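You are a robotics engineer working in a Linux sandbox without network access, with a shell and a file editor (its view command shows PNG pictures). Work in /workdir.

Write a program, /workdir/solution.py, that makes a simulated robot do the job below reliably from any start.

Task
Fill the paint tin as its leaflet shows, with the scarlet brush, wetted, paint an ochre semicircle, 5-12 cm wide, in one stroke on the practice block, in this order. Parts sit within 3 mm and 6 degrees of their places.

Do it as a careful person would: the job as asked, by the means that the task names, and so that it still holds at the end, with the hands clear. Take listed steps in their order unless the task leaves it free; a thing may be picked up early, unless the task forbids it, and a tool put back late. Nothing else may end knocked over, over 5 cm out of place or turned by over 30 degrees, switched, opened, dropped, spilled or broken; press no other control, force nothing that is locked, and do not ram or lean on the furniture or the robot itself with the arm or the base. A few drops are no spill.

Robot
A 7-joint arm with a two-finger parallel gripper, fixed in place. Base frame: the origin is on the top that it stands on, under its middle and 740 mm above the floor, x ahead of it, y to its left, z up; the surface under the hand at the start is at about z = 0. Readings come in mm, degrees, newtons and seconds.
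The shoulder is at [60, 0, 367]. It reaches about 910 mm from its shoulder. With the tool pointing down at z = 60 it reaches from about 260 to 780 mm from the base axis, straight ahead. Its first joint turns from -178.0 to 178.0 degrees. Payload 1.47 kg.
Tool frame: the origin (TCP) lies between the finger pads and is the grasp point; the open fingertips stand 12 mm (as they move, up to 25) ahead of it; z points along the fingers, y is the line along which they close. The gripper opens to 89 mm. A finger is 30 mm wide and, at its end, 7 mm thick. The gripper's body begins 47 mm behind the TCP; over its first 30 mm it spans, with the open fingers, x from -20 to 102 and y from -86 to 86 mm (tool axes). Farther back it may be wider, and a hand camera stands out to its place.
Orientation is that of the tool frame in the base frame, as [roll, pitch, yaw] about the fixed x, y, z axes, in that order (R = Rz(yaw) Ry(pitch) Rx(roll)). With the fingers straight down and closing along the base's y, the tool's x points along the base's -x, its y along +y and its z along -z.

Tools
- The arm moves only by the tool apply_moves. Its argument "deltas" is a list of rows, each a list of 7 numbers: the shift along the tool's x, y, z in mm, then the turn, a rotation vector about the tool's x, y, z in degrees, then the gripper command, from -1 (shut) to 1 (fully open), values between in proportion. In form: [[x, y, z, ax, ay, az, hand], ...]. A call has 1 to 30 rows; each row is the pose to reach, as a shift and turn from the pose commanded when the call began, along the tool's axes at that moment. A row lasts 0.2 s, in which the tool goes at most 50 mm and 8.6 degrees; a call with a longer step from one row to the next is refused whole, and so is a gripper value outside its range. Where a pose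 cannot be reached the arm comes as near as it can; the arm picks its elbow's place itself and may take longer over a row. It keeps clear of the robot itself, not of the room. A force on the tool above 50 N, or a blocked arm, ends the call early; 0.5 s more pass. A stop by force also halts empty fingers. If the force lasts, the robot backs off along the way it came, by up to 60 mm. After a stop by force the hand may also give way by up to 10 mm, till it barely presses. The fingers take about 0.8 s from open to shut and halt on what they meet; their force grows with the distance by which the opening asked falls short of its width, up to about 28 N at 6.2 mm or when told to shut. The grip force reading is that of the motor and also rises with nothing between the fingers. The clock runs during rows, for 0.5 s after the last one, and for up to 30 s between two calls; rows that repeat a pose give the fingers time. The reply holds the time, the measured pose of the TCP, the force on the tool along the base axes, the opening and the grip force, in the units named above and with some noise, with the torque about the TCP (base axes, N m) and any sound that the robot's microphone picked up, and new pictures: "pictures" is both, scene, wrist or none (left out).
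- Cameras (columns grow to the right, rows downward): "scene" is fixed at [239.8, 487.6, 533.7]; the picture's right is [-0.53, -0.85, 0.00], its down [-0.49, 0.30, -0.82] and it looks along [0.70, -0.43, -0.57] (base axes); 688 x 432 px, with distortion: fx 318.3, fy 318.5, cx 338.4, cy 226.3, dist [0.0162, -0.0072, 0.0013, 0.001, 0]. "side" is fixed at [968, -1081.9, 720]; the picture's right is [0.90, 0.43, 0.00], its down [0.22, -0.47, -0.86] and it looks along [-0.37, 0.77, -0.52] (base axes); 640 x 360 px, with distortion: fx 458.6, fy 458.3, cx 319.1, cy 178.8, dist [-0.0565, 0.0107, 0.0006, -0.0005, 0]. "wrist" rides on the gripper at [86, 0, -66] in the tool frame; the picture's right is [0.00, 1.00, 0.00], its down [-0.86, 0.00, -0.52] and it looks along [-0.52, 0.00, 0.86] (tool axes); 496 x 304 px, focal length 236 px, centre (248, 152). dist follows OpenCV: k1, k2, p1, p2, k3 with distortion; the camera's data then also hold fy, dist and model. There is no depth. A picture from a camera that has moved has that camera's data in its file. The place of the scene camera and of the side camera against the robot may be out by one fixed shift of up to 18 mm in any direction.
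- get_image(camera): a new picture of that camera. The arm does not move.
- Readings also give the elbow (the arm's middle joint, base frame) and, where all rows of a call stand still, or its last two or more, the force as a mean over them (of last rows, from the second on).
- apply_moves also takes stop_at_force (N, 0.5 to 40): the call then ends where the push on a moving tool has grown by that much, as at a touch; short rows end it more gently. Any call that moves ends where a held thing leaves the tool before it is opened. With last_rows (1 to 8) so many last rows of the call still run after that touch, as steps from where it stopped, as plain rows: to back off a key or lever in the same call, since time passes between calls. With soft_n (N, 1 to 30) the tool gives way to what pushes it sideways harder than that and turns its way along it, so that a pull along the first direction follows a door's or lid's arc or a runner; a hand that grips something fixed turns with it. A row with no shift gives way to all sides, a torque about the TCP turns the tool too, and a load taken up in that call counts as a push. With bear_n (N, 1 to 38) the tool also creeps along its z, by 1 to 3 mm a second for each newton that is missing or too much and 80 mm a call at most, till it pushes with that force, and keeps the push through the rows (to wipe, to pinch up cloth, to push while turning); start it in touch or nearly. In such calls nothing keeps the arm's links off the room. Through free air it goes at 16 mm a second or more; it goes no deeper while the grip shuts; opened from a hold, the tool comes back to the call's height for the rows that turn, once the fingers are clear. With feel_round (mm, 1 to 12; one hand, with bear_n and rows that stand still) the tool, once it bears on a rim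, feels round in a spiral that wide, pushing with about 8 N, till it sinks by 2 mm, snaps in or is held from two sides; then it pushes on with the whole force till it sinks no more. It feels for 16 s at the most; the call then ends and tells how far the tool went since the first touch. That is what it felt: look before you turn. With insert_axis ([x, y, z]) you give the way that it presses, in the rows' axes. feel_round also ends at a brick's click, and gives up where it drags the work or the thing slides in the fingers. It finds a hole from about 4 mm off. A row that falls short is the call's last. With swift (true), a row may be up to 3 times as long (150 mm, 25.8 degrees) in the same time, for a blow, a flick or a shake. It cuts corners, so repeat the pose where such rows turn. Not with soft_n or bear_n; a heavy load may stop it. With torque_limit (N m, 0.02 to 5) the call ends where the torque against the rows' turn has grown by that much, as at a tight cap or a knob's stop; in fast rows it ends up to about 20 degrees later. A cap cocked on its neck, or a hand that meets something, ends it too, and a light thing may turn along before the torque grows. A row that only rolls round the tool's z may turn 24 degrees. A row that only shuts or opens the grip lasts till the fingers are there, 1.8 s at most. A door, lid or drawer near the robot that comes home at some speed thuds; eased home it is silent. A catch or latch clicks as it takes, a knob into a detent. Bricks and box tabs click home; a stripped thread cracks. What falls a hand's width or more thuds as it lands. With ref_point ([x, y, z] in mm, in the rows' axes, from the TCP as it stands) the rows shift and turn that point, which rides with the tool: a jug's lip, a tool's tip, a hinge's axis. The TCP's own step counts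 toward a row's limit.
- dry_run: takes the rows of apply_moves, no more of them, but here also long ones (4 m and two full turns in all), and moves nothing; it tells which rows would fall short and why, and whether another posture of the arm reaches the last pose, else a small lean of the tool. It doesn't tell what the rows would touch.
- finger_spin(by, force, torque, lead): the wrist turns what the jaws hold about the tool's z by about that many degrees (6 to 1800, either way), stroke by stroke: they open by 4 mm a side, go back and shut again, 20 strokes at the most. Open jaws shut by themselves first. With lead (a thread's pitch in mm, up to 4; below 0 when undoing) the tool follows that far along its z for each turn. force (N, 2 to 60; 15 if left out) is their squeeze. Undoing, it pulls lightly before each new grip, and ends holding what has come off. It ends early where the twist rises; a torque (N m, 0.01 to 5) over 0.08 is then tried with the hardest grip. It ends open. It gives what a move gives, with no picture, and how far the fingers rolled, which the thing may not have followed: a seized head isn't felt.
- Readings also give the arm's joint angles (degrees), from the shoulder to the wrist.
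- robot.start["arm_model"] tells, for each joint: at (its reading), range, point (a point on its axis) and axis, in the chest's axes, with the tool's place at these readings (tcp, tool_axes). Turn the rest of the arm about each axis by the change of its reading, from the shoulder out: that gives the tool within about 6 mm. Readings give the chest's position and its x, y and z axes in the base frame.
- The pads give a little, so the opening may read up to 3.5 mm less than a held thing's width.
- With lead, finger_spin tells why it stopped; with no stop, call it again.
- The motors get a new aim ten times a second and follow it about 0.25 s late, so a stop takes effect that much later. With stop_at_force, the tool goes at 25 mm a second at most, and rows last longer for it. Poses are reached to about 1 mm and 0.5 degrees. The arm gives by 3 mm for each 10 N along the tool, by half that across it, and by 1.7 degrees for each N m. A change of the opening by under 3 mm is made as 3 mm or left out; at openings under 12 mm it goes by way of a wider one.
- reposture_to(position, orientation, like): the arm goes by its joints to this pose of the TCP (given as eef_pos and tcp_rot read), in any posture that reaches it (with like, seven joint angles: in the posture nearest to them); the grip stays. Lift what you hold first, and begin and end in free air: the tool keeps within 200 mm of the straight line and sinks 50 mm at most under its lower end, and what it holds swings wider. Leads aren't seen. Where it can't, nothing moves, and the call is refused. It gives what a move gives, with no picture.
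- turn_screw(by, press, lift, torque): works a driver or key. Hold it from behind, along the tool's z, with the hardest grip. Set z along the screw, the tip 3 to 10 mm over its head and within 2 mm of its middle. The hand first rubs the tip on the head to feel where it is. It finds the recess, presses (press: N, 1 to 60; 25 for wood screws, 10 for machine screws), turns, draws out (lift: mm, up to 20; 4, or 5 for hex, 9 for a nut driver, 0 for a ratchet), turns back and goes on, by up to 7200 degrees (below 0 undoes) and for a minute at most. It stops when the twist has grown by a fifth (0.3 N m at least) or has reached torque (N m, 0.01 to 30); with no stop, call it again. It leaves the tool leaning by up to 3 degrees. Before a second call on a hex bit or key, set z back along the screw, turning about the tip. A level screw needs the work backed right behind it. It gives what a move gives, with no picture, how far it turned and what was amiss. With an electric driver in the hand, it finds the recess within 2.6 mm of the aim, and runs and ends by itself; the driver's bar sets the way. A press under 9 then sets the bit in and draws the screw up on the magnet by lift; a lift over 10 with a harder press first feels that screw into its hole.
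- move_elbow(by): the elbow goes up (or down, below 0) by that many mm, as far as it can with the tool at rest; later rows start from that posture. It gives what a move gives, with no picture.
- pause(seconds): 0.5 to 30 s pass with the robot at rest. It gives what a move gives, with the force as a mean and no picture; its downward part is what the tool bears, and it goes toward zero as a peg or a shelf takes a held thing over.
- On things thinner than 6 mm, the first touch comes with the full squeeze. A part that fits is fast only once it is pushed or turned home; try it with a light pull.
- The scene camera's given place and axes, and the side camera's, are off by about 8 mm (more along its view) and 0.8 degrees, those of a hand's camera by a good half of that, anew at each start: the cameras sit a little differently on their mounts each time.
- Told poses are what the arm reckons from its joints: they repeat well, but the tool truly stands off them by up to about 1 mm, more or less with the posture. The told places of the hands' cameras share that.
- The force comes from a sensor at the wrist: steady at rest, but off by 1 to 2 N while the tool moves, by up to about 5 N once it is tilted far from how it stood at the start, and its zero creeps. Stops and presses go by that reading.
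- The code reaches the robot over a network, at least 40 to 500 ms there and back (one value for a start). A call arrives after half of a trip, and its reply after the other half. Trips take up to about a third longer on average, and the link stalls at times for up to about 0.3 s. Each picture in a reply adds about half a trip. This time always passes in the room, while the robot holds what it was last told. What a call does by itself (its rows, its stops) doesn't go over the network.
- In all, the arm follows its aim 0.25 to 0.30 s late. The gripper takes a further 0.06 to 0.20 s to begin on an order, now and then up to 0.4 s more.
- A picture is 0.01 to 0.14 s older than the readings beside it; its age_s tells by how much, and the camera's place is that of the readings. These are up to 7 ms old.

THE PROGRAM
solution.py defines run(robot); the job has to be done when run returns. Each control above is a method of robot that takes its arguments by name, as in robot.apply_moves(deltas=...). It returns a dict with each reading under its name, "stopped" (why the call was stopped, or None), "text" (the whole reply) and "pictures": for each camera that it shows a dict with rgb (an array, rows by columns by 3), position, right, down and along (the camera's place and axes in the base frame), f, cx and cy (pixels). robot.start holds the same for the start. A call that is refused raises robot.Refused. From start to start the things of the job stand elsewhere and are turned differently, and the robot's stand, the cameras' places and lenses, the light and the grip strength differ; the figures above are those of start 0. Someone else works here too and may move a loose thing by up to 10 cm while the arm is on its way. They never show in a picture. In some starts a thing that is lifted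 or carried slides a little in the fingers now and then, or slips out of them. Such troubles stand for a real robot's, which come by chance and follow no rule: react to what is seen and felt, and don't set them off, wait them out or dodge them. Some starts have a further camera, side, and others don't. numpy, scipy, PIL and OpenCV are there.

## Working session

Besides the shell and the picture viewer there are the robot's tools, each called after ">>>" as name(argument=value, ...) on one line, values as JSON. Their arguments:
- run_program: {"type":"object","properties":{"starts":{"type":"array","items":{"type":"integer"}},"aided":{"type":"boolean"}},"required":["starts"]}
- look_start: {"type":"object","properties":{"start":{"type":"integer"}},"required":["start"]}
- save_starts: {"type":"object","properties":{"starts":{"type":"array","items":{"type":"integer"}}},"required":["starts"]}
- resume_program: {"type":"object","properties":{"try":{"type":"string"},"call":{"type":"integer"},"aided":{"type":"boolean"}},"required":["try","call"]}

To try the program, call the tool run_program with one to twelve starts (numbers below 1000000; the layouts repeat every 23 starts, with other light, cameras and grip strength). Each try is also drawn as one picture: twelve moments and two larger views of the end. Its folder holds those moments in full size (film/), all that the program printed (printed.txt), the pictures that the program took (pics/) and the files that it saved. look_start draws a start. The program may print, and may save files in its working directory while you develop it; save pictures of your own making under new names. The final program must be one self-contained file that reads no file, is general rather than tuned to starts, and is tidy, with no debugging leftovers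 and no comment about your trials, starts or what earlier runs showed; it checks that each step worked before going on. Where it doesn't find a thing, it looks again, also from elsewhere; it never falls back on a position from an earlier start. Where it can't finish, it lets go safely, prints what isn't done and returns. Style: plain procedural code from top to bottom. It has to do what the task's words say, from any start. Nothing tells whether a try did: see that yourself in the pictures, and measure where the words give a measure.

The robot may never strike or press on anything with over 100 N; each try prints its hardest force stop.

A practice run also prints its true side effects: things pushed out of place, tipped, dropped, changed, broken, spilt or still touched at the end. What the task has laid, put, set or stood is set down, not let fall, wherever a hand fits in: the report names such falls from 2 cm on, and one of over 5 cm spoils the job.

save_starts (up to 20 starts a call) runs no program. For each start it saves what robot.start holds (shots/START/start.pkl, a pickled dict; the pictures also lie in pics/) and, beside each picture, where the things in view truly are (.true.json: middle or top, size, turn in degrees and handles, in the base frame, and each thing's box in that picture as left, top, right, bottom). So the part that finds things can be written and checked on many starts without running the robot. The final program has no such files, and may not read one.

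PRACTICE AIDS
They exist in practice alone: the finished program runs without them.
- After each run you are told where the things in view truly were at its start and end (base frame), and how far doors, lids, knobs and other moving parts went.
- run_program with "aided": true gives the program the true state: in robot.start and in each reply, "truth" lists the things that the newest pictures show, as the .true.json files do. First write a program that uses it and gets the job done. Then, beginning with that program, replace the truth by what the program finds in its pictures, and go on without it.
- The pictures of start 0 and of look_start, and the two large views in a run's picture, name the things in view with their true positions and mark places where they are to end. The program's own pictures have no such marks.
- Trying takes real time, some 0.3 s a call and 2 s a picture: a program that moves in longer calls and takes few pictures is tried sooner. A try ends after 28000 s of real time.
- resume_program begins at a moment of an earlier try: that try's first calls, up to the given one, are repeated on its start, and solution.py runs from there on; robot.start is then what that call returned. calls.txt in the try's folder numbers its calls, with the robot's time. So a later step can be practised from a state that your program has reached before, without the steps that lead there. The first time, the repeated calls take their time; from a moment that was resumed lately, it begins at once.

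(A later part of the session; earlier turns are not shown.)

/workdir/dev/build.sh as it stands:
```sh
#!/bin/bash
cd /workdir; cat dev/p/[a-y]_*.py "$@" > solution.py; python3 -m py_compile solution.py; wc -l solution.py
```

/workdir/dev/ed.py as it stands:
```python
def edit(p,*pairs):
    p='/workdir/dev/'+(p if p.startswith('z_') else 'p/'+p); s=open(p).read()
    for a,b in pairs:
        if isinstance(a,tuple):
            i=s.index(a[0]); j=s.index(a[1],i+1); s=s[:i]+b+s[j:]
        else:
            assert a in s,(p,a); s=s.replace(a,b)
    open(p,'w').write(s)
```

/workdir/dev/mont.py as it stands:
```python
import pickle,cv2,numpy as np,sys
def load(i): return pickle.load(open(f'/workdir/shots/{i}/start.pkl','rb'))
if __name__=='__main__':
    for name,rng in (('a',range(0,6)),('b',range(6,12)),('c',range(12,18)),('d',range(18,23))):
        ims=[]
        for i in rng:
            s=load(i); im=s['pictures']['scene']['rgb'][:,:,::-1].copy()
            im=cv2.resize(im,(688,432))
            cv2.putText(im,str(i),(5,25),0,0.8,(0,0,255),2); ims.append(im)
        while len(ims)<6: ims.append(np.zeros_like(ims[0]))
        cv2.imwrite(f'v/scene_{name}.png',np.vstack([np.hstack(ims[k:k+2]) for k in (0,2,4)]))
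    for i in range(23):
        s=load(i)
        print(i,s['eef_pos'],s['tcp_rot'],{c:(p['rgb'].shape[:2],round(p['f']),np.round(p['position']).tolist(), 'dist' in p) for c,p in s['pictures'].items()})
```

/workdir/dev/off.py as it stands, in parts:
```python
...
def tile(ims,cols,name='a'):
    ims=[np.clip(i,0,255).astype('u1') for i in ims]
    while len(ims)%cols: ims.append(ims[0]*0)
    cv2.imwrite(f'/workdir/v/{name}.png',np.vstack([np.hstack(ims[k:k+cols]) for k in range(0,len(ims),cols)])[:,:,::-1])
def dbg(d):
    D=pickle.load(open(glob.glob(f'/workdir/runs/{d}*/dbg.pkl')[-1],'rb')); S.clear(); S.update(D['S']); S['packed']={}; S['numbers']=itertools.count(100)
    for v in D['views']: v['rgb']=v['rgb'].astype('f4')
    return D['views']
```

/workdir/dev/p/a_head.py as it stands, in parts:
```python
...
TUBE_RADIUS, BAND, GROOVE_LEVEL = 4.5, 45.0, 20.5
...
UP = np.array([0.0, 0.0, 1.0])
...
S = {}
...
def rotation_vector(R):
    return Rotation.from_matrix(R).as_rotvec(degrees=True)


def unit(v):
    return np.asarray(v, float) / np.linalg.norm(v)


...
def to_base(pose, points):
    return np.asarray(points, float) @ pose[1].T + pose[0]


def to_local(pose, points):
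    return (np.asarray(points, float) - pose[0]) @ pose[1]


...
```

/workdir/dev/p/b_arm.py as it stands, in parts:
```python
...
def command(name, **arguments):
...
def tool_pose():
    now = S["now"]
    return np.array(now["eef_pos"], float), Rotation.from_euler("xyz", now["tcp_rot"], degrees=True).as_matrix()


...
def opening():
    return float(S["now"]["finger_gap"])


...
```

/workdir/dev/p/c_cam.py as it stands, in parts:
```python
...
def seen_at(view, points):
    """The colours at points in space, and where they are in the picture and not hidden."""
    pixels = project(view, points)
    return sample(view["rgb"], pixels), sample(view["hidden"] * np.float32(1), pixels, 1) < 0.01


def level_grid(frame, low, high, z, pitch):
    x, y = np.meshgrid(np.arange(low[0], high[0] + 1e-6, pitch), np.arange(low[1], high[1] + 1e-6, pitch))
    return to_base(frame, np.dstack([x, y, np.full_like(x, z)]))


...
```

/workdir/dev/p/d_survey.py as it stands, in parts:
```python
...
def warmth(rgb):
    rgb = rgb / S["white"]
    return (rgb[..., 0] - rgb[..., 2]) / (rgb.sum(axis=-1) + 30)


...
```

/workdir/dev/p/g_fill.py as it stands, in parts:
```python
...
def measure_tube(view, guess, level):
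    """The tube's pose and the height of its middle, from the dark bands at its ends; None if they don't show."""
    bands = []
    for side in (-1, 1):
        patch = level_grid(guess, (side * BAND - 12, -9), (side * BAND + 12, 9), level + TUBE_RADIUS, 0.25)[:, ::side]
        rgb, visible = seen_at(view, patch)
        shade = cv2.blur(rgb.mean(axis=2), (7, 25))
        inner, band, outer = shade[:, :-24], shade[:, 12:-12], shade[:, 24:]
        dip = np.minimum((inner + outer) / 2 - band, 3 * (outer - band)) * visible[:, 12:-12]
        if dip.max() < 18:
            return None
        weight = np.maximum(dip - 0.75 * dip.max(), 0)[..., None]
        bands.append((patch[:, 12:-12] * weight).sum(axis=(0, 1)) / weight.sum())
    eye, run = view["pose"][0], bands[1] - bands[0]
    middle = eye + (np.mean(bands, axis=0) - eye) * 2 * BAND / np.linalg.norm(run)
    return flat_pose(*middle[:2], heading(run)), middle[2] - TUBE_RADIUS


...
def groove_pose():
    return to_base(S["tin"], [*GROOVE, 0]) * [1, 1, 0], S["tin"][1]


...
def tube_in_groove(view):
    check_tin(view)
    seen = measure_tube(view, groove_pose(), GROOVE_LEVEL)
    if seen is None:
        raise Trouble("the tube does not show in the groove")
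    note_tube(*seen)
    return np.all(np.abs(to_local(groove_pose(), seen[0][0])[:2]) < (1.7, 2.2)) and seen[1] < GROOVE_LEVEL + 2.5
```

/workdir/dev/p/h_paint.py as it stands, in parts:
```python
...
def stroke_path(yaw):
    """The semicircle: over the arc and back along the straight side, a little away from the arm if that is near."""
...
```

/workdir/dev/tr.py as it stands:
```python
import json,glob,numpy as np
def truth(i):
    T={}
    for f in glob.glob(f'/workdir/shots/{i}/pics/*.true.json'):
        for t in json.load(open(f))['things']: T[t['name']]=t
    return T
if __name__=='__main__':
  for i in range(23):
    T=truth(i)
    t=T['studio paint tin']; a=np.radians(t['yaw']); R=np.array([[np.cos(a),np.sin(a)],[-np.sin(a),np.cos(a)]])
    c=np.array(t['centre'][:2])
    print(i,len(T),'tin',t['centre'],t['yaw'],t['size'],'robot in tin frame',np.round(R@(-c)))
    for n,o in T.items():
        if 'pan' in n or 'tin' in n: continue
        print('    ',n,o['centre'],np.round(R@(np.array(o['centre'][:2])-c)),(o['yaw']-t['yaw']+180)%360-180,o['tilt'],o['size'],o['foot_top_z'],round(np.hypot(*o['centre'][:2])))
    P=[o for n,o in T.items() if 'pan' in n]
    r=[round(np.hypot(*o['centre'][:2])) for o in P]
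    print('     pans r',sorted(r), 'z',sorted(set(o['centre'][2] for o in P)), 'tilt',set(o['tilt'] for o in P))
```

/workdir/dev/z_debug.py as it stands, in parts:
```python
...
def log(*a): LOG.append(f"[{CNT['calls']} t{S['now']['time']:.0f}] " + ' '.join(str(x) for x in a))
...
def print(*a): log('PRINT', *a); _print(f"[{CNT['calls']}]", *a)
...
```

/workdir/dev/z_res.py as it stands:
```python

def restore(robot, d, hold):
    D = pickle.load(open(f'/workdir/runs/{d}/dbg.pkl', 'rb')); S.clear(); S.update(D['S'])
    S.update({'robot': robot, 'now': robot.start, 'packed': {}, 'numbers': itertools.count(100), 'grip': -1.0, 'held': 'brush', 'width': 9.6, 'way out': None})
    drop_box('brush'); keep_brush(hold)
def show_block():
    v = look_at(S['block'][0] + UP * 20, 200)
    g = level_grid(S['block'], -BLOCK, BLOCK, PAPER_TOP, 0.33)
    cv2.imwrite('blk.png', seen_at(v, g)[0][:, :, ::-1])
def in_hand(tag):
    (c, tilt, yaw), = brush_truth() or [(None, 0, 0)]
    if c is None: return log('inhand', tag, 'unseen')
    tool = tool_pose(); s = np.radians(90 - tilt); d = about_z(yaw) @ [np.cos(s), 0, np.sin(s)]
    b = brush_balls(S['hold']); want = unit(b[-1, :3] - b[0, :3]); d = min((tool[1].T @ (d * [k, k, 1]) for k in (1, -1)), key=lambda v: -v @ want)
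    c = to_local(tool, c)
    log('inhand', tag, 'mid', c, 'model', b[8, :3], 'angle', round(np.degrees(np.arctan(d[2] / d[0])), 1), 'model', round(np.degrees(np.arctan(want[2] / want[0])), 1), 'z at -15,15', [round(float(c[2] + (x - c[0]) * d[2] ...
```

```bash
cd /workdir
grep -n -E "tube|TROUBLE" runs/019_start1/log.txt | cut -c1-190 | head -14; echo; grep -n -E " tube" runs/019_start20/log.txt | cut -c1-190 | head -5; grep -n -B7 -A9 "something stopped" runs/019_start20/log.txt | cut -c1-250 | head -24
```

```text
17:[118 t250] check_pan TROUBLE the pan is no longer as it was
174:[450 t904] tube v104 (array([-199.2,  150.6,    0.3]), 0.1, np.float64(24.3)) | travel brush t d[-1.3 -0.7 24. ] tilt 9 yaw 0.0
181:[463 t925] tube v106 (array([  6.1, -46.3,   0.3]), -0.5, np.float64(26.2)) | travel brush t d[-6.8  0.1 21. ] tilt 9 yaw 0.0
182:[466 t929] tube v107 (array([  4.9, -46.4,   0.3]), -0.4, np.float64(25.1)) | travel brush t d[-5.6  0.3 21. ] tilt 9 yaw 0.0
184:[470 t935] take TROUBLE the fingers did not shut on the thing
186:[476 t943] tube v108 (array([  6. , -46.3,   0.3]), -0.3, np.float64(26.0)) | travel brush t d[-6.7  0.2 20. ] tilt 9 yaw 0.0
188:[480 t950] take TROUBLE the fingers did not shut on the thing
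190:[486 t957] tube v109 (array([  6.1, -46.2,   0.3]), -0.4, np.float64(25.9)) | travel brush t d[-6.9  0.  20. ] tilt 9 yaw 0.0
192:[490 t964] take TROUBLE the fingers did not shut on the thing
194:[496 t971] tube v110 (array([  6.2, -46.1,   0.3]), -0.4, np.float64(25.9)) | travel brush t d[-6.9 -0.1 20. ] tilt 9 yaw 0.0
196:[500 t978] take TROUBLE the fingers did not shut on the thing
198:[506 t986] tube v111 (array([  6.6, -46.2,   0.3]), -0.4, np.float64(26.4)) | travel brush t d[-7.3  0.  20. ] tilt 9 yaw 0.0
200:[510 t992] take TROUBLE the fingers did not shut on the thing
202:[516 t1000] tube v112 (array([  4.3, -46.2,   0.3]), -0.3, np.float64(24.5)) | travel brush t d[-5. -0. 20.] tilt 9 yaw 0.0

187:[484 t896] tube v109 (array([-200.2,  151.2,   -1.1]), -135.1, np.float64(25.4)) | travel brush t d[ 0.4  0.4 24. ] tilt 9 yaw -135.0
194:[497 t917] tube v111 (array([  5.2, -46.8,  -0.7]), -135.3, np.float64(26.8)) | travel brush t d[ 5.3  5.  20. ] tilt 9 yaw -135.0
195:[500 t920] tube v112 (array([  8.3, -46.9,  -0.7]), -135.2, np.float64(29.3)) | travel brush t d[ 7.6  7.1 20. ] tilt 9 yaw -135.0
199:[510 t933] tube v113 (array([  8.5, -46.8,  -0.7]), -135.1, np.float64(29.6)) | travel brush t d[ 7.7  7.3 20. ] tilt 9 yaw -135.0
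203:[520 t946] tube v114 (array([  8.5, -46.9,  -0.7]), -135.3, np.float64(29.5)) | travel brush t d[ 7.7  7.2 20. ] tilt 9 yaw -135.0
79-[252 t470] touch -0.12 [0.4, 0.2, 0.6] 30.0
80-[255 t473] tin True [451.5 126.6   0.6] -134.98 v67
81-[255 t473] sits 4 True [-0.7  0.2  0. ] | rose whole pan d[ 0.3  0.  -0.1] tilt 0 yaw -135.0
82-[258 t479] check_pan 5 v68 13.6 | violet whole p d[0.9 0.2 0.5] tilt 0 yaw -167.0
83-[260 t483]   down err(tool) [-0.3  0.  -0.3] rot [ 0.   0.1 -0.1] 
84-[262 t486] took 30.0 19.7
85-[263 t489] STOPPED reposture_to the held thing left the tool; the commanded pose is now the measured one
86:[263 t489] travel TROUBLE something stopped the arm on its way
87:[263 t489] PRINT Trying again: something stopped the arm on its way
88-[265 t492] turning None 90 ([180.0, -70.0, 0.0, -4.0, 1.0], -40.0, np.float64(44.0), np.float64(9.7), array([ 37.,   9.,  -3., 158., -63.,  22., 146.]))
89-[269 t498] check_pan None v69 -17.3 | burnt umber wh d[ 0.1 -0.7 -0.1] tilt 90 yaw 135.0
90-[271 t502]   down err(tool) [ 0.3 -0.   0.2] rot [-0.1 -0.2  0. ] 
91-[273 t506] took 30.0 20.0
92-[280 t521]   down err(tool) [-5.3  0.1 -6.7] rot [0.  0.1 0.1] stopped
93-[280 t521] touch 0.52 [-0.3, 0.0, 0.8] 30.0
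94-[282 t524] aside [  39.4 -144.6   -0.6]
95-[291 t540] examine [  39.4 -144.6   -0.6] v72 (9, 0, 39) | burnt umber wh d[ 0.8 -0.   0.5] tilt 0 yaw -141.0
96-[291 t540] turning 9 90 ([0.0, 80.0, 0.0, 8.0, 3.8], 50.0, np.float64(44.0), np.float64(7.6), array([ 43.,  21.,  -5., 139., -16.,  26., -52.]))
```

```bash
cd /workdir && sed -n 97,125p runs/019_start20/log.txt | grep -v "down err" | cut -c1-170; cat > dev/t23.py <<'E'
exec(open('/workdir/dev/off.py').read())
ims=[]
for d,ns in (('019_start1',(106,107)),('019_start20',(111,112)),('013_start16',(-1,))):
    V=dbg(d)
    for n in ns:
        v=V[n]; g=level_grid(groove_pose(),(-65,-12),(65,12),25,0.125); im=seen_at(v,g)[0].copy()
        for x in (-45,45,0): im[:12,int((x+65)*8)]=(255,0,0)
        ims.append(im); print(d,n,to_local(groove_pose(),v['pose'][0]).round())
tile(ims,1)
E
python3 dev/t23.py
```

```text
[294 t545] check_pan 9 v73 -151.2 | lamp black who d[ 0.8  0.7 -0.1] tilt 90 yaw -75.0
[298 t552] took 30.0 19.5
[306 t568] touch 0.2 [0.1, 0.3, 0.2] 30.0
[308 t571] aside [ -40.6 -144.5   -0.6]
[313 t578] examine [ -40.6 -144.5   -0.6] v74 (10, 0, 59) | lamp black who d[-0.1  0.1  0.5] tilt 0 yaw -121.0
[323 t599] examine [66. 14. 18.] v78 (5, 0, 48) | violet whole p d[ 0.8 -0.1  0.5] tilt 0 yaw 47.0
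[323 t599] searched
[323 t599] turning 5 0 ([90.0, 0.0, 0.0, 8.0, 4.0], 0.0, np.float64(33.0), np.float64(3.0), array([  13.,   15.,    0.,  152.,    0.,   13., -125.]))
[326 t608] check_pan 5 v79 46.7 | violet whole p d[-0.2  0.9  0.5] tilt 0 yaw 47.0
[330 t614] took 18.8 20.2
[333 t622] touch 0.7 [0.0, 0.0, 0.6] 18.8
[335 t625] aside [-140.5   -4.5   11.4]
[337 t628] examine [-140.5   -4.5   11.4] v80 (5, 0, 47) | violet whole p d[ 0.2 -0.2  0.5] tilt 0 yaw 47.0
[340 t633] check_pan 5 v81 46.2 | violet whole p d[0.6 0.3 0.5] tilt 0 yaw 47.0
[344 t640] took 30.0 19.6
[346 t645] tin True [451.4 126.7   0.7] -134.84 v82
[348 t651] touch -0.73 [0.7, 0.5, 0.4] 30.0
[351 t654] tin True [451.5 126.7   0.7] -134.86 v83
[351 t654] sits 5 True [-0.5  0.2  0. ] | violet whole p d[ 0.  -0.1 -0.2] tilt 0 yaw -135.0
[355 t661] check_pan 6 v84 18.2 | cobalt blue wh d[1.1 1.1 0.5] tilt 0 yaw 19.0
[359 t667] took 30.0 19.7
[361 t670] tin True [451.5 126.5   0.3] -135.16 v85
019_start1 106 [ 87.   3. 146.]
019_start1 107 [ 93.   1. 146.]
019_start20 111 [ 83.  -3. 139.]
019_start20 112 [ 87.  -4. 139.]
013_start16 -1 [ 84.  -1. 134.]
```

View /workdir/v/a.png

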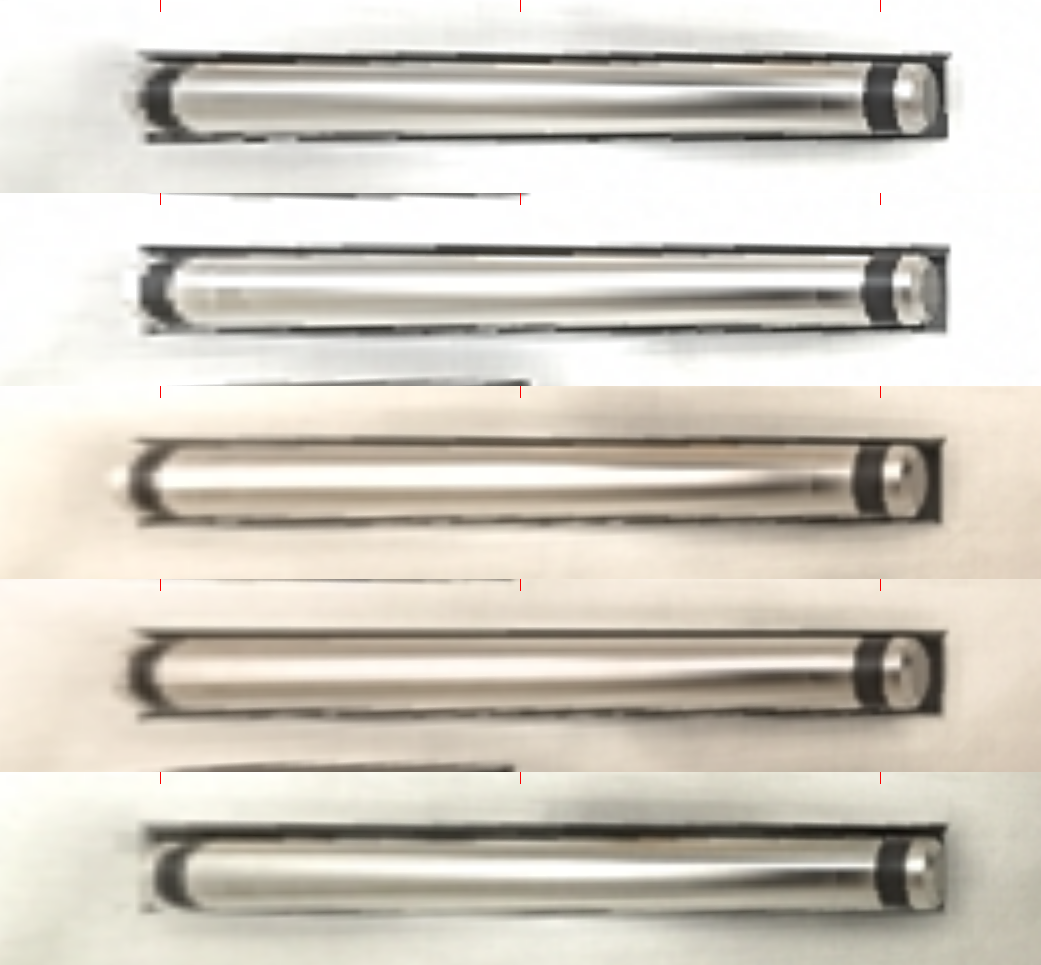

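```bash
cd /workdir && cat > /tmp/e.py <<'E'
exec(open('/workdir/dev/ed.py').read())
edit('g_fill.py',
('''        if dip.max() < 18:
            return None
''','''        if dip.max() < 18:
            return None
        innermost = np.argmax(dip.max(axis=0) > max(18, 0.5 * dip.max()) - 0.1)
        dip[:, innermost + 16:] = 0
'''),
('< (1.7, 2.2)) and seen[1] < GROOVE_LEVEL + 2.5','< (3, 2.2)) and seen[1] < GROOVE_LEVEL + 3'))
E
python3 /tmp/e.py; cat > dev/t23.py <<'E'
exec(open('/workdir/dev/off.py').read())
for d,ns in (('019_start1',range(104,113)),('019_start20',range(109,116)),('013_start16',(-3,-1))):
    V=dbg(d)
    for n in ns:
        v=V[n]; t=v['truth'].get('travel brush tube'); first=n==ns[0]
        g=(to_base(S['tin'],[-200,150,0]),S['tin'][1]) if first else groove_pose()
        r=measure_tube(v,g,24 if first else 20.5)
        print(d,n,r and (to_local(g,r[0][0]).round(1),round(r[1],1)), t and to_local(g,t['centre']).round(1))
E
python3 dev/t23.py
```

```text
019_start1 104 (array([0.6, 0.5, 0.3]), np.float64(24.3)) [-0.7 -0.2 24.3]
019_start1 105 None [-0.7 -0.7 51. ]
019_start1 106 (array([0. , 0.3, 0. ]), np.float64(20.7)) [-0.7  0.3 21. ]
019_start1 107 (array([0. , 0.2, 0. ]), np.float64(20.9)) [-0.7  0.3 21. ]
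019_start1 108 (array([-0.2,  0.3,  0. ]), np.float64(20.6)) [-0.7  0.3 20. ]
019_start1 109 (array([0.2, 0.4, 0. ]), np.float64(20.8)) [-0.7  0.3 20. ]
019_start1 110 (array([0. , 0.5, 0. ]), np.float64(20.6)) [-0.7  0.3 20. ]
019_start1 111 (array([0. , 0.4, 0. ]), np.float64(20.7)) [-0.7  0.3 20. ]
019_start1 112 (array([-0. ,  0.3,  0. ]), np.float64(20.8)) [-0.7  0.3 20. ]
019_start20 109 (array([-0.3,  0.6, -0.7]), np.float64(25.4)) [-0.9  0.6 23.3]
019_start20 110 None [-0.7 -0.1 50. ]
019_start20 111 (array([-1.2, -0.3,  0. ]), np.float64(21.1)) [-2.1 -0.1 20. ]
019_start20 112 (array([-1.1, -0.4,  0. ]), np.float64(21.4)) [-2.1 -0.1 20. ]
019_start20 113 (array([-1.3, -0.3,  0. ]), np.float64(21.4)) [-2.1 -0.1 20. ]
019_start20 114 (array([-1.5, -0.4,  0. ]), np.float64(21.3)) [-2.1 -0.1 20. ]
019_start20 115 (array([-1.3, -0.3,  0. ]), np.float64(21.5)) [-2.1 -0.1 20. ]
013_start16 -3 (array([ 0.5,  0.8, -0.2]), np.float64(24.5)) [ 1.3  0.5 23.8]
013_start16 -1 (array([1.4, 0.8, 0. ]), np.float64(20.5)) [ 2.1  0.8 21. ]
```

```bash
cd /workdir && for r in 019_start1 019_start20; do grep " touch " runs/$r/log.txt | awk '{printf "%s ", $4}'; echo; grep -E "turning|aside" runs/$r/log.txt | sed 's/np.float64//g; s/array//; s/  */ /g' | cut -c1-140; done; dev/build.sh dev/z_debug.py
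```

```text
0.17 0.66 5.35 0.55 0.06 0.33 4.52 0.62 0.4 -0.35 -0.53 0.18 0.57 0.58 1.05 -0.16 -0.23 -0.28 0.22 2.53 5.33 0.63 -1.8 
[120 t253] turning None 180 ([0.0, -130.0, 0.0, 8.0, -3.2], -30.0, (44.0), (45.4), ([ 24., 50., 2., 127., -67., -48., 2.]))
[140 t288] aside [-200. 95.5 12.3]
[146 t302] turning None 89 ([0.0, 80.0, 0.0, 8.0, 3.8], 50.0, (44.0), (7.4), ([ 54., 24., 0., 132., 2., 33., 8.]))
[162 t332] aside [-200. 95.5 12.3]
[203 t417] turning 1 0 ([270.0, -20.0, 0.0, -4.0, 0.0], -20.0, (33.0), (7.6), ([ -8., -5., 17., 177., 13., 28., 1.]))
[217 t449] aside [-118.1 -145.5 -0.1]
[267 t548] turning 4 0 ([180.0, -30.0, 0.0, -8.0, 0.6], -30.0, (44.0), (7.6), ([ 41., 8., 1., 161., 43., 37., 15.]))
[282 t582] aside [-120.5 -144.6 0.2]
[361 t724] turning 9 43 ([90.0, 10.0, -12.0, 0.0, 0.8], 10.0, (33.0), (13.9), ([ 15., 2., 1., 172., 71., 36., 26.]))
[377 t764] aside [-139.7 -24.9 12.1]
[393 t794] turning 10 26 ([90.0, -10.0, 0.0, 0.0, 0.8], -10.0, (33.0), (4.7), ([-15., 27., 26., 138., 9., 8., -63.]))
[409 t828] aside [ -0.7 -144.8 0.3]
4.15 5.05 -0.05 4.0 -0.48 -0.33 -0.15 0.31 0.6 -0.12 0.52 0.2 0.7 -0.73 -0.5 -0.82 -2.9 -0.64 -0.45 -1.24 1.26 -0.95 -1.2 
[143 t283] turning 1 29 ([270.0, 0.0, 0.0, 0.0, 4.0], 0.0, (33.0), (3.9), ([ 51., 59., -8., 73., -29., 52., -73.]))
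[159 t311] aside [-140.3 -24.6 11.6]
[192 t364] turning 3 0 ([180.0, 30.0, 0.0, 8.0, 0.6], 30.0, (44.0), (7.9), ([ 31., 71., -8., 57., -23., 32., 58.]))
[207 t393] aside [-140.2 -4.7 11.5]
[223 t418] turning 4 0 ([90.0, -20.0, 0.0, -4.0, 0.3], -20.0, (33.0), (5.7), ([ 22., 68., 5., 57., 16., 44., 117.]))
[239 t447] aside [-139.7 -4.8 11.7]
[265 t492] turning None 90 ([180.0, -70.0, 0.0, -4.0, 1.0], -40.0, (44.0), (9.7), ([ 37., 9., -3., 158., -63., 22., 146.]))
[282 t524] aside [ 39.4 -144.6 -0.6]
[291 t540] turning 9 90 ([0.0, 80.0, 0.0, 8.0, 3.8], 50.0, (44.0), (7.6), ([ 43., 21., -5., 139., -16., 26., -52.]))
[308 t571] aside [ -40.6 -144.5 -0.6]
[323 t599] turning 5 0 ([90.0, 0.0, 0.0, 8.0, 4.0], 0.0, (33.0), (3.0), ([ 13., 15., 0., 152., 0., 13., -125.]))
[335 t625] aside [-140.5 -4.5 11.4]
[382 t705] turning 8 45 ([270.0, 20.0, -12.0, 0.0, 2.2], 5.0, (33.0), (12.3), ([ 48., 64., -8., 65., -26., 40., -76.]))
[398 t739] aside [-140.6 -24.9 11.6]
[442 t814] turning 11 32 ([180.0, -30.0, 0.0, -4.0, 3.4], -15.0, (44.0), (6.8), ([ 1., 54., -2., 75., -7., 65., -106.]))
[455 t846] aside [-140.6 75.3 11.5]
2036 solution.py
```

>>> run_program(starts=[18,14], aided=true)

```text
start 18: the program ran to its end; ended at 952 s after 454 calls; force stops 0; side effects: none; picture: runs/020_start18/film.png
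truly, at the start (base frame, mm): studio paint tin middle [505.0, 238.0, 17.0], turned 0.0 degrees; lemon yellow whole pan middle [273.0, 193.0, 18.0], turned 37.0 degrees; yellow ochre whole pan middle [137.0, 220.0, 18.0], turned -92.0 degrees; orange whole pan middle [385.0, 371.0, 18.0], turned 55.0 degrees; cadmium red whole pan middle [136.0, 275.0, 18.0], turned 65.0 degrees; rose whole pan middle [402.0, 134.0, 10.0], turned 65.0 degrees; violet whole pan middle [336.0, 213.0, 18.0], turned -174.0 degrees; cobalt blue whole pan middle [110.0, 341.0, 18.0], turned -176.0 degrees; turquoise whole pan middle [352.0, -43.0, 6.0], turned -135.0 degrees; sap green whole pan middle [671.0, 99.0, 6.0], turned 16.0 degrees; burnt umber whole pan middle [461.0, 127.0, 6.0], turned -23.0 degrees; lamp black whole pan middle [211.0, 155.0, 18.0], turned 84.0 degrees; chinese white whole pan middle [329.0, 351.0, 18.0], turned -114.0 degrees; travel brush tube middle [305.0, 388.0, 24.0], turned 0.0 degrees; scarlet brush middle [780.0, 327.0, 27.0], turned 180.0 degrees; practice block middle [710.0, 227.0, 16.0], turned 0.0 degrees
truly, at the end (base frame, mm): studio paint tin middle [507.0, 246.0, 17.0], turned 2.0 degrees; lemon yellow whole pan middle [447.0, 279.0, 22.0], turned -178.0 degrees; yellow ochre whole pan middle [470.0, 280.0, 22.0], turned 2.0 degrees; orange whole pan middle [494.0, 281.0, 22.0], turned -178.0 degrees; cadmium red whole pan middle [518.0, 282.0, 22.0], turned 2.0 degrees; rose whole pan middle [463.0, 98.0, 10.0], turned 34.0 degrees; violet whole pan middle [336.0, 213.0, 18.0], turned -174.0 degrees; cobalt blue whole pan middle [110.0, 341.0, 18.0], turned -176.0 degrees; turquoise whole pan middle [352.0, -43.0, 6.0], turned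 -135.0 degrees; sap green whole pan middle [671.0, 99.0, 6.0], turned 16.0 degrees; burnt umber whole pan middle [465.0, 131.0, 6.0], turned -21.0 degrees; lamp black whole pan middle [211.0, 155.0, 18.0], turned 84.0 degrees; chinese white whole pan middle [329.0, 351.0, 18.0], turned -114.0 degrees; travel brush tube middle [307.0, 388.0, 24.0], turned 0.0 degrees; scarlet brush middle [780.0, 327.0, 27.0], turned 180.0 degrees; practice block middle [710.0, 227.0, 16.0], turned 0.0 degrees
[184] Trying again: the pan is no longer as it was
[195] Trying again: the pan is no longer as it was
[295] Trying again: it did not go into its place
[315] Trying again: the thing slipped out of the fingers
[331] Trying again: the fingers met something on the way down
[346] Trying again: the fingers met something on the way down
[361] Trying again: the fingers met something on the way down
[376] Trying again: the fingers met something on the way down
[391] Trying again: the fingers met something on the way down
[406] Trying again: the fingers met something on the way down
[421] Trying again: the fingers met something on the way down
[436] Trying again: the fingers met something on the way down
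[451] Trying again: the fingers met something on the way down
[453] Not done: the cadmium red pan, the rose pan, the violet pan, the cobalt blue pan, the turquoise pan, the sap green pan, the burnt umber pan, the lamp black pan, the chinese white pan, the tube, the semicircle, putting the brush back
real 729 cpu 76 calls 454 looks 118

start 14: the program ran to its end; ended at 952 s after 514 calls; force stops 0; side effects: none; picture: runs/020_start14/film.png
truly, at the start (base frame, mm): studio paint tin middle [230.0, 410.0, 17.0], turned -90.0 degrees; lemon yellow whole pan middle [259.0, 586.0, 18.0], turned -14.0 degrees; yellow ochre whole pan middle [174.0, 787.0, 18.0], turned 66.0 degrees; orange whole pan middle [482.0, 433.0, 10.0], turned 6.0 degrees; cadmium red whole pan middle [355.0, 697.0, 18.0], turned 29.0 degrees; rose whole pan middle [132.0, 606.0, 10.0], turned -7.0 degrees; violet whole pan middle [177.0, 678.0, 18.0], turned 28.0 degrees; cobalt blue whole pan middle [262.0, 777.0, 18.0], turned -131.0 degrees; turquoise whole pan middle [251.0, 672.0, 18.0], turned 18.0 degrees; sap green whole pan middle [90.0, 343.0, 6.0], turned 45.0 degrees; burnt umber whole pan middle [192.0, 585.0, 18.0], turned 73.0 degrees; lamp black whole pan middle [99.0, 727.0, 6.0], turned 50.0 degrees; chinese white whole pan middle [312.0, 530.0, 18.0], turned 42.0 degrees; travel brush tube middle [381.0, 610.0, 24.0], turned -90.0 degrees; scarlet brush middle [320.0, 135.0, 27.0], turned 90.0 degrees; practice block middle [220.0, 205.0, 16.0], turned -90.0 degrees
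truly, at the end (base frame, mm): studio paint tin middle [230.0, 410.0, 17.0], turned -90.0 degrees; lemon yellow whole pan middle [265.0, 469.0, 22.0], turned -90.0 degrees; yellow ochre whole pan middle [266.0, 445.0, 22.0], turned 90.0 degrees; orange whole pan middle [266.0, 421.0, 22.0], turned 90.0 degrees; cadmium red whole pan middle [265.0, 398.0, 22.0], turned 90.0 degrees; rose whole pan middle [265.0, 373.0, 22.0], turned -90.0 degrees; violet whole pan middle [265.0, 350.0, 22.0], turned -90.0 degrees; cobalt blue whole pan middle [219.0, 469.0, 22.0], turned -90.0 degrees; turquoise whole pan middle [219.0, 445.0, 22.0], turned 90.0 degrees; sap green whole pan middle [219.0, 421.0, 22.0], turned 90.0 degrees; burnt umber whole pan middle [219.0, 398.0, 22.0], turned -90.0 degrees; lamp black whole pan middle [219.0, 373.0, 22.0], turned 90.0 degrees; chinese white whole pan middle [219.0, 350.0, 22.0], turned -90.0 degrees; travel brush tube middle [184.0, 410.0, 21.0], turned -90.0 degrees; scarlet brush middle [320.0, 134.0, 27.0], turned 89.0 degrees; practice block middle [220.0, 205.0, 16.0], turned -90.0 degrees
[512] The tin is filled and the semicircle is painted.
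real 856 cpu 84 calls 513 looks 105
```

```bash
cd /workdir
awk -F'[][ ]' '$2>=250 && $2<=350' runs/020_start18/log.txt | sed 's/np.float64//g; s/array//; s/  */ /g' | cut -c1-170 | grep -v "TROUBLE"; echo; grep -A40 -m1 "brush grip" runs/020_start14/log.txt | sed 's/np.float64//g; s/array//; s/  */ /g' | cut -c1-130 | grep -v "down err"
```

```text
[251 t516] down err(tool) [0.3 0.6 0.7] rot [ 0. -0.2 0. ] 
[253 t520] took 29.9 21.5
[260 t536] down err(tool) [ -2.8 0. -17.3] rot [0. 0.1 0. ] stopped
[260 t536] touch 9.55 [-0.3, 0.2, 0.2] 29.9
[262 t539] aside [ -58.9 -144.7 0.5]
[268 t556] examine [ -58.9 -144.7 0.5] v76 (None, 92, -177) | rose whole pan d[-1.7 -0.2 0.3] tilt 90 yaw 34.0
[273 t564] check_pan 3 v77 65.3 | cadmium red wh d[-1. -1.5 0.5] tilt 0 yaw 65.0
[275 t568] down err(tool) [-0.7 -0.3 -0.2] rot [ 0. -0.1 0.1] 
[277 t572] took 29.9 22.7
[280 t577] tin True [506.1 238.3 -0.9] -0.06 v78
[282 t584] down err(tool) [ 0. -0. -6.6] rot [-0. 0. -0.2] stopped
[282 t584] touch 2.6 [0.6, 0.1, 0.0] 29.9
[285 t588] down err(tool) [ -0.4 -0. -11.3] rot [ 0. -0.4 0.1] stopped
[285 t588] touch 7.3 [-2.3, -0.5, 1.4] 29.9
[288 t593] down err(tool) [ 0.9 0.3 -6.7] rot [-0. 0.1 0. ] stopped
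[288 t593] touch 2.7 [1.3, 0.2, 0.4] 29.9
[291 t597] down err(tool) [ 0.1 -0.4 -10.8] rot [-0. 0.1 0. ] stopped
[291 t597] touch 6.8 [-0.2, 0.1, 0.1] 29.9
[294 t601] down err(tool) [ 0.3 0.8 -10.8] rot [0. 0. 0.] stopped
[294 t601] touch 6.8 [0.0, -0.3, -0.1] 29.9
[295 t602] PRINT Trying again: it did not go into its place
[300 t614] down err(tool) [ 0. 0.3 -9.5] rot [-0.1 0.2 0.1] stopped
[300 t614] touch 1.5 [0.4, 0.3, 0.2] 29.9
[302 t617] aside [-138.7 55.3 12.9]
[304 t622] examine [-138.7 55.3 12.9] v79 (3, 0, 45) | cadmium red wh d[-1.8 -0.7 0.5] tilt 0 yaw 45.0
[307 t629] check_pan 3 v80 44.8 | cadmium red wh d[-1.5 -1. 0.5] tilt 0 yaw 45.0
[309 t633] down err(tool) [-0.4 0.4 0.1] rot [-0.1 -0. 0.3] 
[311 t637] took 29.9 21.8
[313 t639] tin True [505.2 238.1 -0.8] -0.1 v81
[315 t646] down err(tool) [-0.7 0.1 -9.9] rot [-0.1 -0.1 -0. ] stopped
[315 t646] PRINT Trying again: the thing slipped out of the fingers
[318 t650] turning None 92 ([0.0, 80.0, 0.0, 8.0, 3.0], 50.0, (44.0), (7.6), ([ 16., 27., -1., 126., -4., 39., -16.]))
[321 t656] check_pan None v82 -177.2 | rose whole pan d[-1.7 -0.2 0.3] tilt 90 yaw 34.0
[323 t660] down err(tool) [-0.7 -0.1 -7.5] rot [0.1 0.4 0. ] stopped
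[331 t679] examine [ -40.2 -140. 10.5] v85 (None, 93, -134) | rose whole pan d[-2. 0.2 0.4] tilt 90 yaw 34.0
[331 t679] PRINT Trying again: the fingers met something on the way down
[333 t683] turning None 93 ([0.0, 80.0, 0.0, 8.0, 2.2], 50.0, (44.0), (7.9), ([ 18., 27., -2., 126., -6., 39., -13.]))
[336 t690] check_pan None v86 -133.8 | rose whole pan d[-2. 0.2 0.4] tilt 90 yaw 34.0
[338 t694] down err(tool) [-1.4 0. -8.2] rot [-0.1 -0.1 -0. ] stopped
[346 t713] examine [ -39.9 -140.4 10.4] v89 (None, 93, -141) | rose whole pan d[-2. 0.1 0.6] tilt 90 yaw 34.0
[346 t713] PRINT Trying again: the fingers met something on the way down
[348 t717] turning None 93 ([0.0, 80.0, 0.0, 8.0, 3.0], 50.0, (44.0), (7.6), ([ 17., 27., -1., 126., -6., 39., -13.]))

[475 t862] brush grip [180.0, 0.0, 13.2] [ 27. 9. 2. 164. 0. 6. -62.]
[477 t866] stage steepen 20 -25 30 [ 87. 9. 3. 149. 40. 37. -145.] [180.0, 0.0, 13.2]
[479 t873] rows False [0.0, 0.3, 2.0] [-0.2 0.5 0.2]
[481 t879] stage dip 220 50 4 [ 40. 15. 0. 126. 0. 66. 0.] [180.0, 23.0, 13.2]
[490 t895] stage rub 240 40 1 [ 65. 24. 0. 121. 2. 54. 4.] [180.0, 23.0, 13.2]
[492 t900] touch -0.2 [0.6, 0.8, 0.6] 9.7
[493 t906] rows False [-0.7, 0.9, 2.3] [-0.6 -0.4 0.3]
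[497 t912] found block [205.6 -10.5 -0.2] -89.9 v102 | practice block d[ 0.6 -0.4 16. ] tilt 0 yaw -90.0
[498 t918] stage stroke 260 40 4 [ 59. 1. -0. 156. -11. 45. -12.] [180.0, 17.0, 13.2]
[500 t929] rows False [0.2, 1.1, 0.3] [ 0.6 0.3 -0.5]
[505 t939] touch -0.14 [0.6, 0.8, 0.5] 9.7
[510 t947] found block [205.1 -10.5 -0.2] -89.9 v103 | practice block d[ 0.6 -0.9 16. ] tilt 0 yaw -90.0
[510 t947] painted True v103
[512 t950] found brush [275.4 89.3 -0.2] -89.9 v104 | scarlet brush d[ 0.5 -2. 27. ] tilt 91 yaw 89.0
[512 t950] PRINT The tin is filled and the semicircle is painted.
```

View /workdir/runs/020_start14/blk.png

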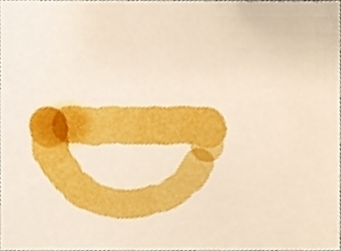

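```bash
cd /workdir && cat > dev/z_e.py <<'E'

def _run(robot):
    restore(robot, '014_start9', (180, 10, 20.21)); S['held'] = S['load'] = None; S['grip'] = opening() / 44.5 - 1
    def test(tag, rows, n=6, **k):
        out = []
        for i in range(n):
            p0, R0 = tool_pose(); sg = 1 if i < n / 2 else -1
            rr = [[sg * float(v) for v in r] + [S['grip']] for r in rows]
            t0 = S['now']['time']; command('apply_moves', deltas=rr, **k)
            p1, R1 = tool_pose(); e = R0.T @ (p1 - p0) - rr[-1][:3]
            out.append(f"{e} {np.linalg.norm(rotation_vector(R0.T @ R1) - rr[-1][3:6]):.2f}")
        log(tag, f"dt {S['now']['time'] - t0:.1f}", ' '.join(out))
    z = [0] * 6
    test('zero', [z]); test('zero5', [z] * 5)
    test('0.3', [[0.3, 0, 0, 0, 0, 0]]); test('2', [[2, 0, 0, 0, 0, 0]]); test('8', [[8, 0, 0, 0, 0, 0]]); test('8x4', [[8, 0, 0, 0, 0, 0]] * 4)
    test('8slow', [[8, 0, 0, 0, 0, 0]], stop_at_force=20); test('30slow', [[0, 30, 0, 0, 0, 0]], n=4, stop_at_force=20)
    test('8soft', [[8, 0, 0, 0, 0, 0]] * 2, soft_n=30); test('8tq', [[8, 0, 0, 0, 0, 1]] * 2, torque_limit=5)
    out = []
    for i in range(4): command('pause', seconds=0.5); out.append(tool_pose()[0])
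    log('pause', *out); log(S['now']['text'][-700:])
E
dev/build.sh dev/z_debug.py dev/z_res.py dev/z_e.py
```

```text
2072 solution.py
```

>>> resume_program(try="014_start9", call=86)

```text
start 9: the program ran to its end; ended at 279 s after 62 calls; force stops 0; side effects: none; picture: runs/021_start9/film.png
truly, at the start (base frame, mm): studio paint tin middle [230.0, 310.0, 17.0], turned -90.0 degrees; lemon yellow whole pan middle [154.0, 492.0, 18.0], turned -86.0 degrees; yellow ochre whole pan middle [205.0, 689.0, 18.0], turned -49.0 degrees; orange whole pan middle [452.0, 306.0, 18.0], turned -17.0 degrees; cadmium red whole pan middle [343.0, 601.0, 18.0], turned -24.0 degrees; rose whole pan middle [131.0, 641.0, 12.0], turned -126.0 degrees; violet whole pan middle [251.0, 442.0, 18.0], turned -94.0 degrees; cobalt blue whole pan middle [301.0, 680.0, 18.0], turned -172.0 degrees; turquoise whole pan middle [86.0, 504.0, 6.0], turned -45.0 degrees; sap green whole pan middle [219.0, 524.0, 18.0], turned -83.0 degrees; burnt umber whole pan middle [256.0, 672.0, 18.0], turned 4.0 degrees; lamp black whole pan middle [245.0, 608.0, 18.0], turned -112.0 degrees; chinese white whole pan middle [429.0, 519.0, 18.0], turned -16.0 degrees; travel brush tube middle [381.0, 510.0, 24.0], turned -90.0 degrees; scarlet brush middle [320.0, 35.0, 27.0], turned 90.0 degrees; practice block middle [220.0, 105.0, 16.0], turned -90.0 degrees
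truly, at the end (base frame, mm): studio paint tin middle [230.0, 310.0, 17.0], turned -90.0 degrees; lemon yellow whole pan middle [154.0, 492.0, 18.0], turned -86.0 degrees; yellow ochre whole pan middle [266.0, 345.0, 22.0], turned -90.0 degrees; orange whole pan middle [452.0, 306.0, 18.0], turned -17.0 degrees; cadmium red whole pan middle [343.0, 601.0, 18.0], turned -24.0 degrees; rose whole pan middle [131.0, 641.0, 12.0], turned -126.0 degrees; violet whole pan middle [251.0, 442.0, 18.0], turned -94.0 degrees; cobalt blue whole pan middle [301.0, 680.0, 18.0], turned -172.0 degrees; turquoise whole pan middle [86.0, 504.0, 6.0], turned -45.0 degrees; sap green whole pan middle [219.0, 524.0, 18.0], turned -83.0 degrees; burnt umber whole pan middle [256.0, 672.0, 18.0], turned 4.0 degrees; lamp black whole pan middle [245.0, 608.0, 18.0], turned -112.0 degrees; chinese white whole pan middle [429.0, 519.0, 18.0], turned -16.0 degrees; travel brush tube middle [381.0, 510.0, 24.0], turned -90.0 degrees; scarlet brush middle [320.0, 35.0, 27.0], turned 90.0 degrees; practice block middle [220.0, 105.0, 16.0], turned -90.0 degrees
real 46 cpu 1 calls 62 looks 0
```

```bash
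cd /workdir && sed 's/  */ /g' runs/021_start9/log.txt | cut -c1-220
```

```text
[6 t198] zero dt 1.1 [0. 0. 0.] 0.00 [ 0.1 -0. -0.1] 0.00 [-0.1 0. 0.1] 0.00 [0. 0. 0.] 0.00 [0. 0. 0.] 0.00 [0. 0. 0.] 0.00
[12 t210] zero5 dt 1.9 [0. 0. 0.] 0.00 [0. 0. 0.] 0.00 [0. 0. 0.] 0.00 [0. 0. 0.] 0.00 [0. 0. 0.] 0.00 [0. 0. 0.] 0.00
[18 t217] 0.3 dt 1.2 [-0.3 0. 0. ] 0.00 [-0.3 0. 0. ] 0.00 [-0.3 0. 0. ] 0.00 [0.3 0. 0. ] 0.00 [0.3 0. 0. ] 0.00 [0.3 0. 0. ] 0.00
[24 t224] 2 dt 1.1 [-0.7 0.1 -0.5] 0.10 [ 0.3 -0.8 0.5] 0.10 [-0.2 0.4 -0.3] 0.00 [-0.2 -0.2 0.1] 0.10 [-0.2 -0.2 -0.1] 0.10 [0.5 0.9 0.1] 0.00
[30 t230] 8 dt 1.1 [-0.1 -0.8 0.1] 0.00 [-0. 0.5 -0.7] 0.10 [ 0.1 -0.1 0.9] 0.10 [ 0. 0.2 -0.2] 0.14 [-0.5 -0.3 -0.8] 0.00 [0.2 0.2 0.2] 0.14
[36 t241] 8x4 dt 1.8 [-0.1 0. 0.4] 0.10 [0.5 0. 0.1] 0.00 [-0.1 -0.2 -0.3] 0.00 [0.1 0. 0.4] 0.00 [ 0.1 -0.2 -0.8] 0.00 [0.1 0.5 0.7] 0.10
[42 t249] 8slow dt 1.3 [-0.7 -0.5 0.2] 0.10 [ 0.6 0.7 -0.4] 0.10 [-0.9 -0.3 0.2] 0.00 [ 0.5 0.2 -0.1] 0.10 [-0.1 -0.4 -0.6] 0.10 [0.1 0.2 0. ] 0.10
[46 t257] 30slow dt 2.2 [ 0.7 -0.1 0.8] 0.10 [-0.5 0.4 0. ] 0.10 [ 0.1 -0.2 -0.2] 0.10 [-0.3 -0.1 0.2] 0.00
[52 t265] 8soft dt 1.3 [ 0.3 -0.3 -0.4] 0.10 [-0.4 0.3 0.3] 0.10 [ 0.5 -0.1 -0.1] 0.10 [-0.8 0.3 -0.1] 0.00 [0.5 0. 0.3] 0.00 [ 0.3 -0. -0.4] 0.00
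[58 t273] 8tq dt 1.3 [-0.3 -0.4 0.4] 0.34 [-0.4 -0.3 -0.4] 0.14 [ 0.5 -0.2 0.5] 0.40 [-0.1 0.5 -0.5] 0.20 [-0.5 -0.1 -0.1] 0.53 [-0.1 0.5 0.5] 0.14
[62 t279] pause [316.6 -20.9 126.1] [316.6 -20.9 126.1] [316.6 -20.9 126.1] [316.6 -20.9 126.1]
[62 t279] time: 278.9
eef_pos: [316.6, -20.9, 126.1]
tcp_rot: [-179.9, -30.2, 87.0]
wrist_force: [-0.6, -0.9, -0.2]
mean force: [-0.62, -0.91, -0.21]
ft_torque: [0.16, -0.07, -0.04]
finger_gap: 36.0
grasp_force: 0.1
joint angles: [-9.5, -3.8, -12.7, 162.4, 44.3, 41.3, -148.0]
elbow: [88.8, -16.8, 662.9]
chest position: [0.1, -0.0, 367.1]
chest axes: [[1.0, 0.0, 0.0], [0.0, 1.0, 0.0], [0.0, 0.0, 1.0]]
```

```bash
cd /workdir
cat > dev/t24.py <<'E'
exec(open('/workdir/dev/off.py').read())
import matplotlib; matplotlib.use('Agg')
E
python3 dev/t24.py 2>&1 | tail -1; cat > dev/t24.py <<'E'
exec(open('/workdir/dev/off.py').read())
for d,n in (('018_start9',-1),('020_start14',103)):
    V=dbg(d); v=V[n]; P=np.array([p for p,f in stroke_path(0)]); a,b=P[17],P[-1]
    u=unit(b-a); w=np.cross(UP,u); out=[]; wid=[]
    for t in np.arange(14,68,2.5):
        s=np.arange(-13,13,0.1); pts=a+u*(t+np.arange(-1,1.1,.5))[:,None,None]+w*s[:,None]
        k=warmth(seen_at(v,pts)[0]).mean(0); k=(k-k.min())/(np.median(k[100:160])-k.min()); m=np.clip(2*k-.5,0,1)
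        out.append((m*s).sum()/m.sum()); wid.append(m.sum()*.1)
    print(d,np.round(out,1)); print(np.round(wid,1))
E
python3 dev/t24.py
```

```text
ModuleNotFoundError: No module named 'matplotlib'
018_start9 [-2.1 -2.1 -2.2 -2.3 -2.4 -2.4 -2.5 -2.5 -2.2 -2.2 -2.2 -2.2 -2.3 -2.5 -2.6 -2.5 -2.3 -2.  -1.8 -1.9 -1.9 -2. ]
[17.9 17.4 16.8 17.2 17.8 18.  18.  18.  17.9 17.9 18.  17.8 17.8 17.7 18.  17.8 18.  18.2 18.  17.8 17.8 18.2]
020_start14 [ 0.4  0.2  0.  -0.3 -0.2  0.   0.1 -0.1 -0.1 -0.1 -0.  -0.1 -0.1  0.3  0.2  0.1 -0.1 -0.6 -0.5 -0.2  0.   0.4]
[18.4 18.6 18.6 18.6 18.6 18.7 18.6 18.4 18.3 18.3 18.5 18.5 18.2 18.  18.4 18.5 18.4 18.5 18.4 17.8 17.3 17.8]
```

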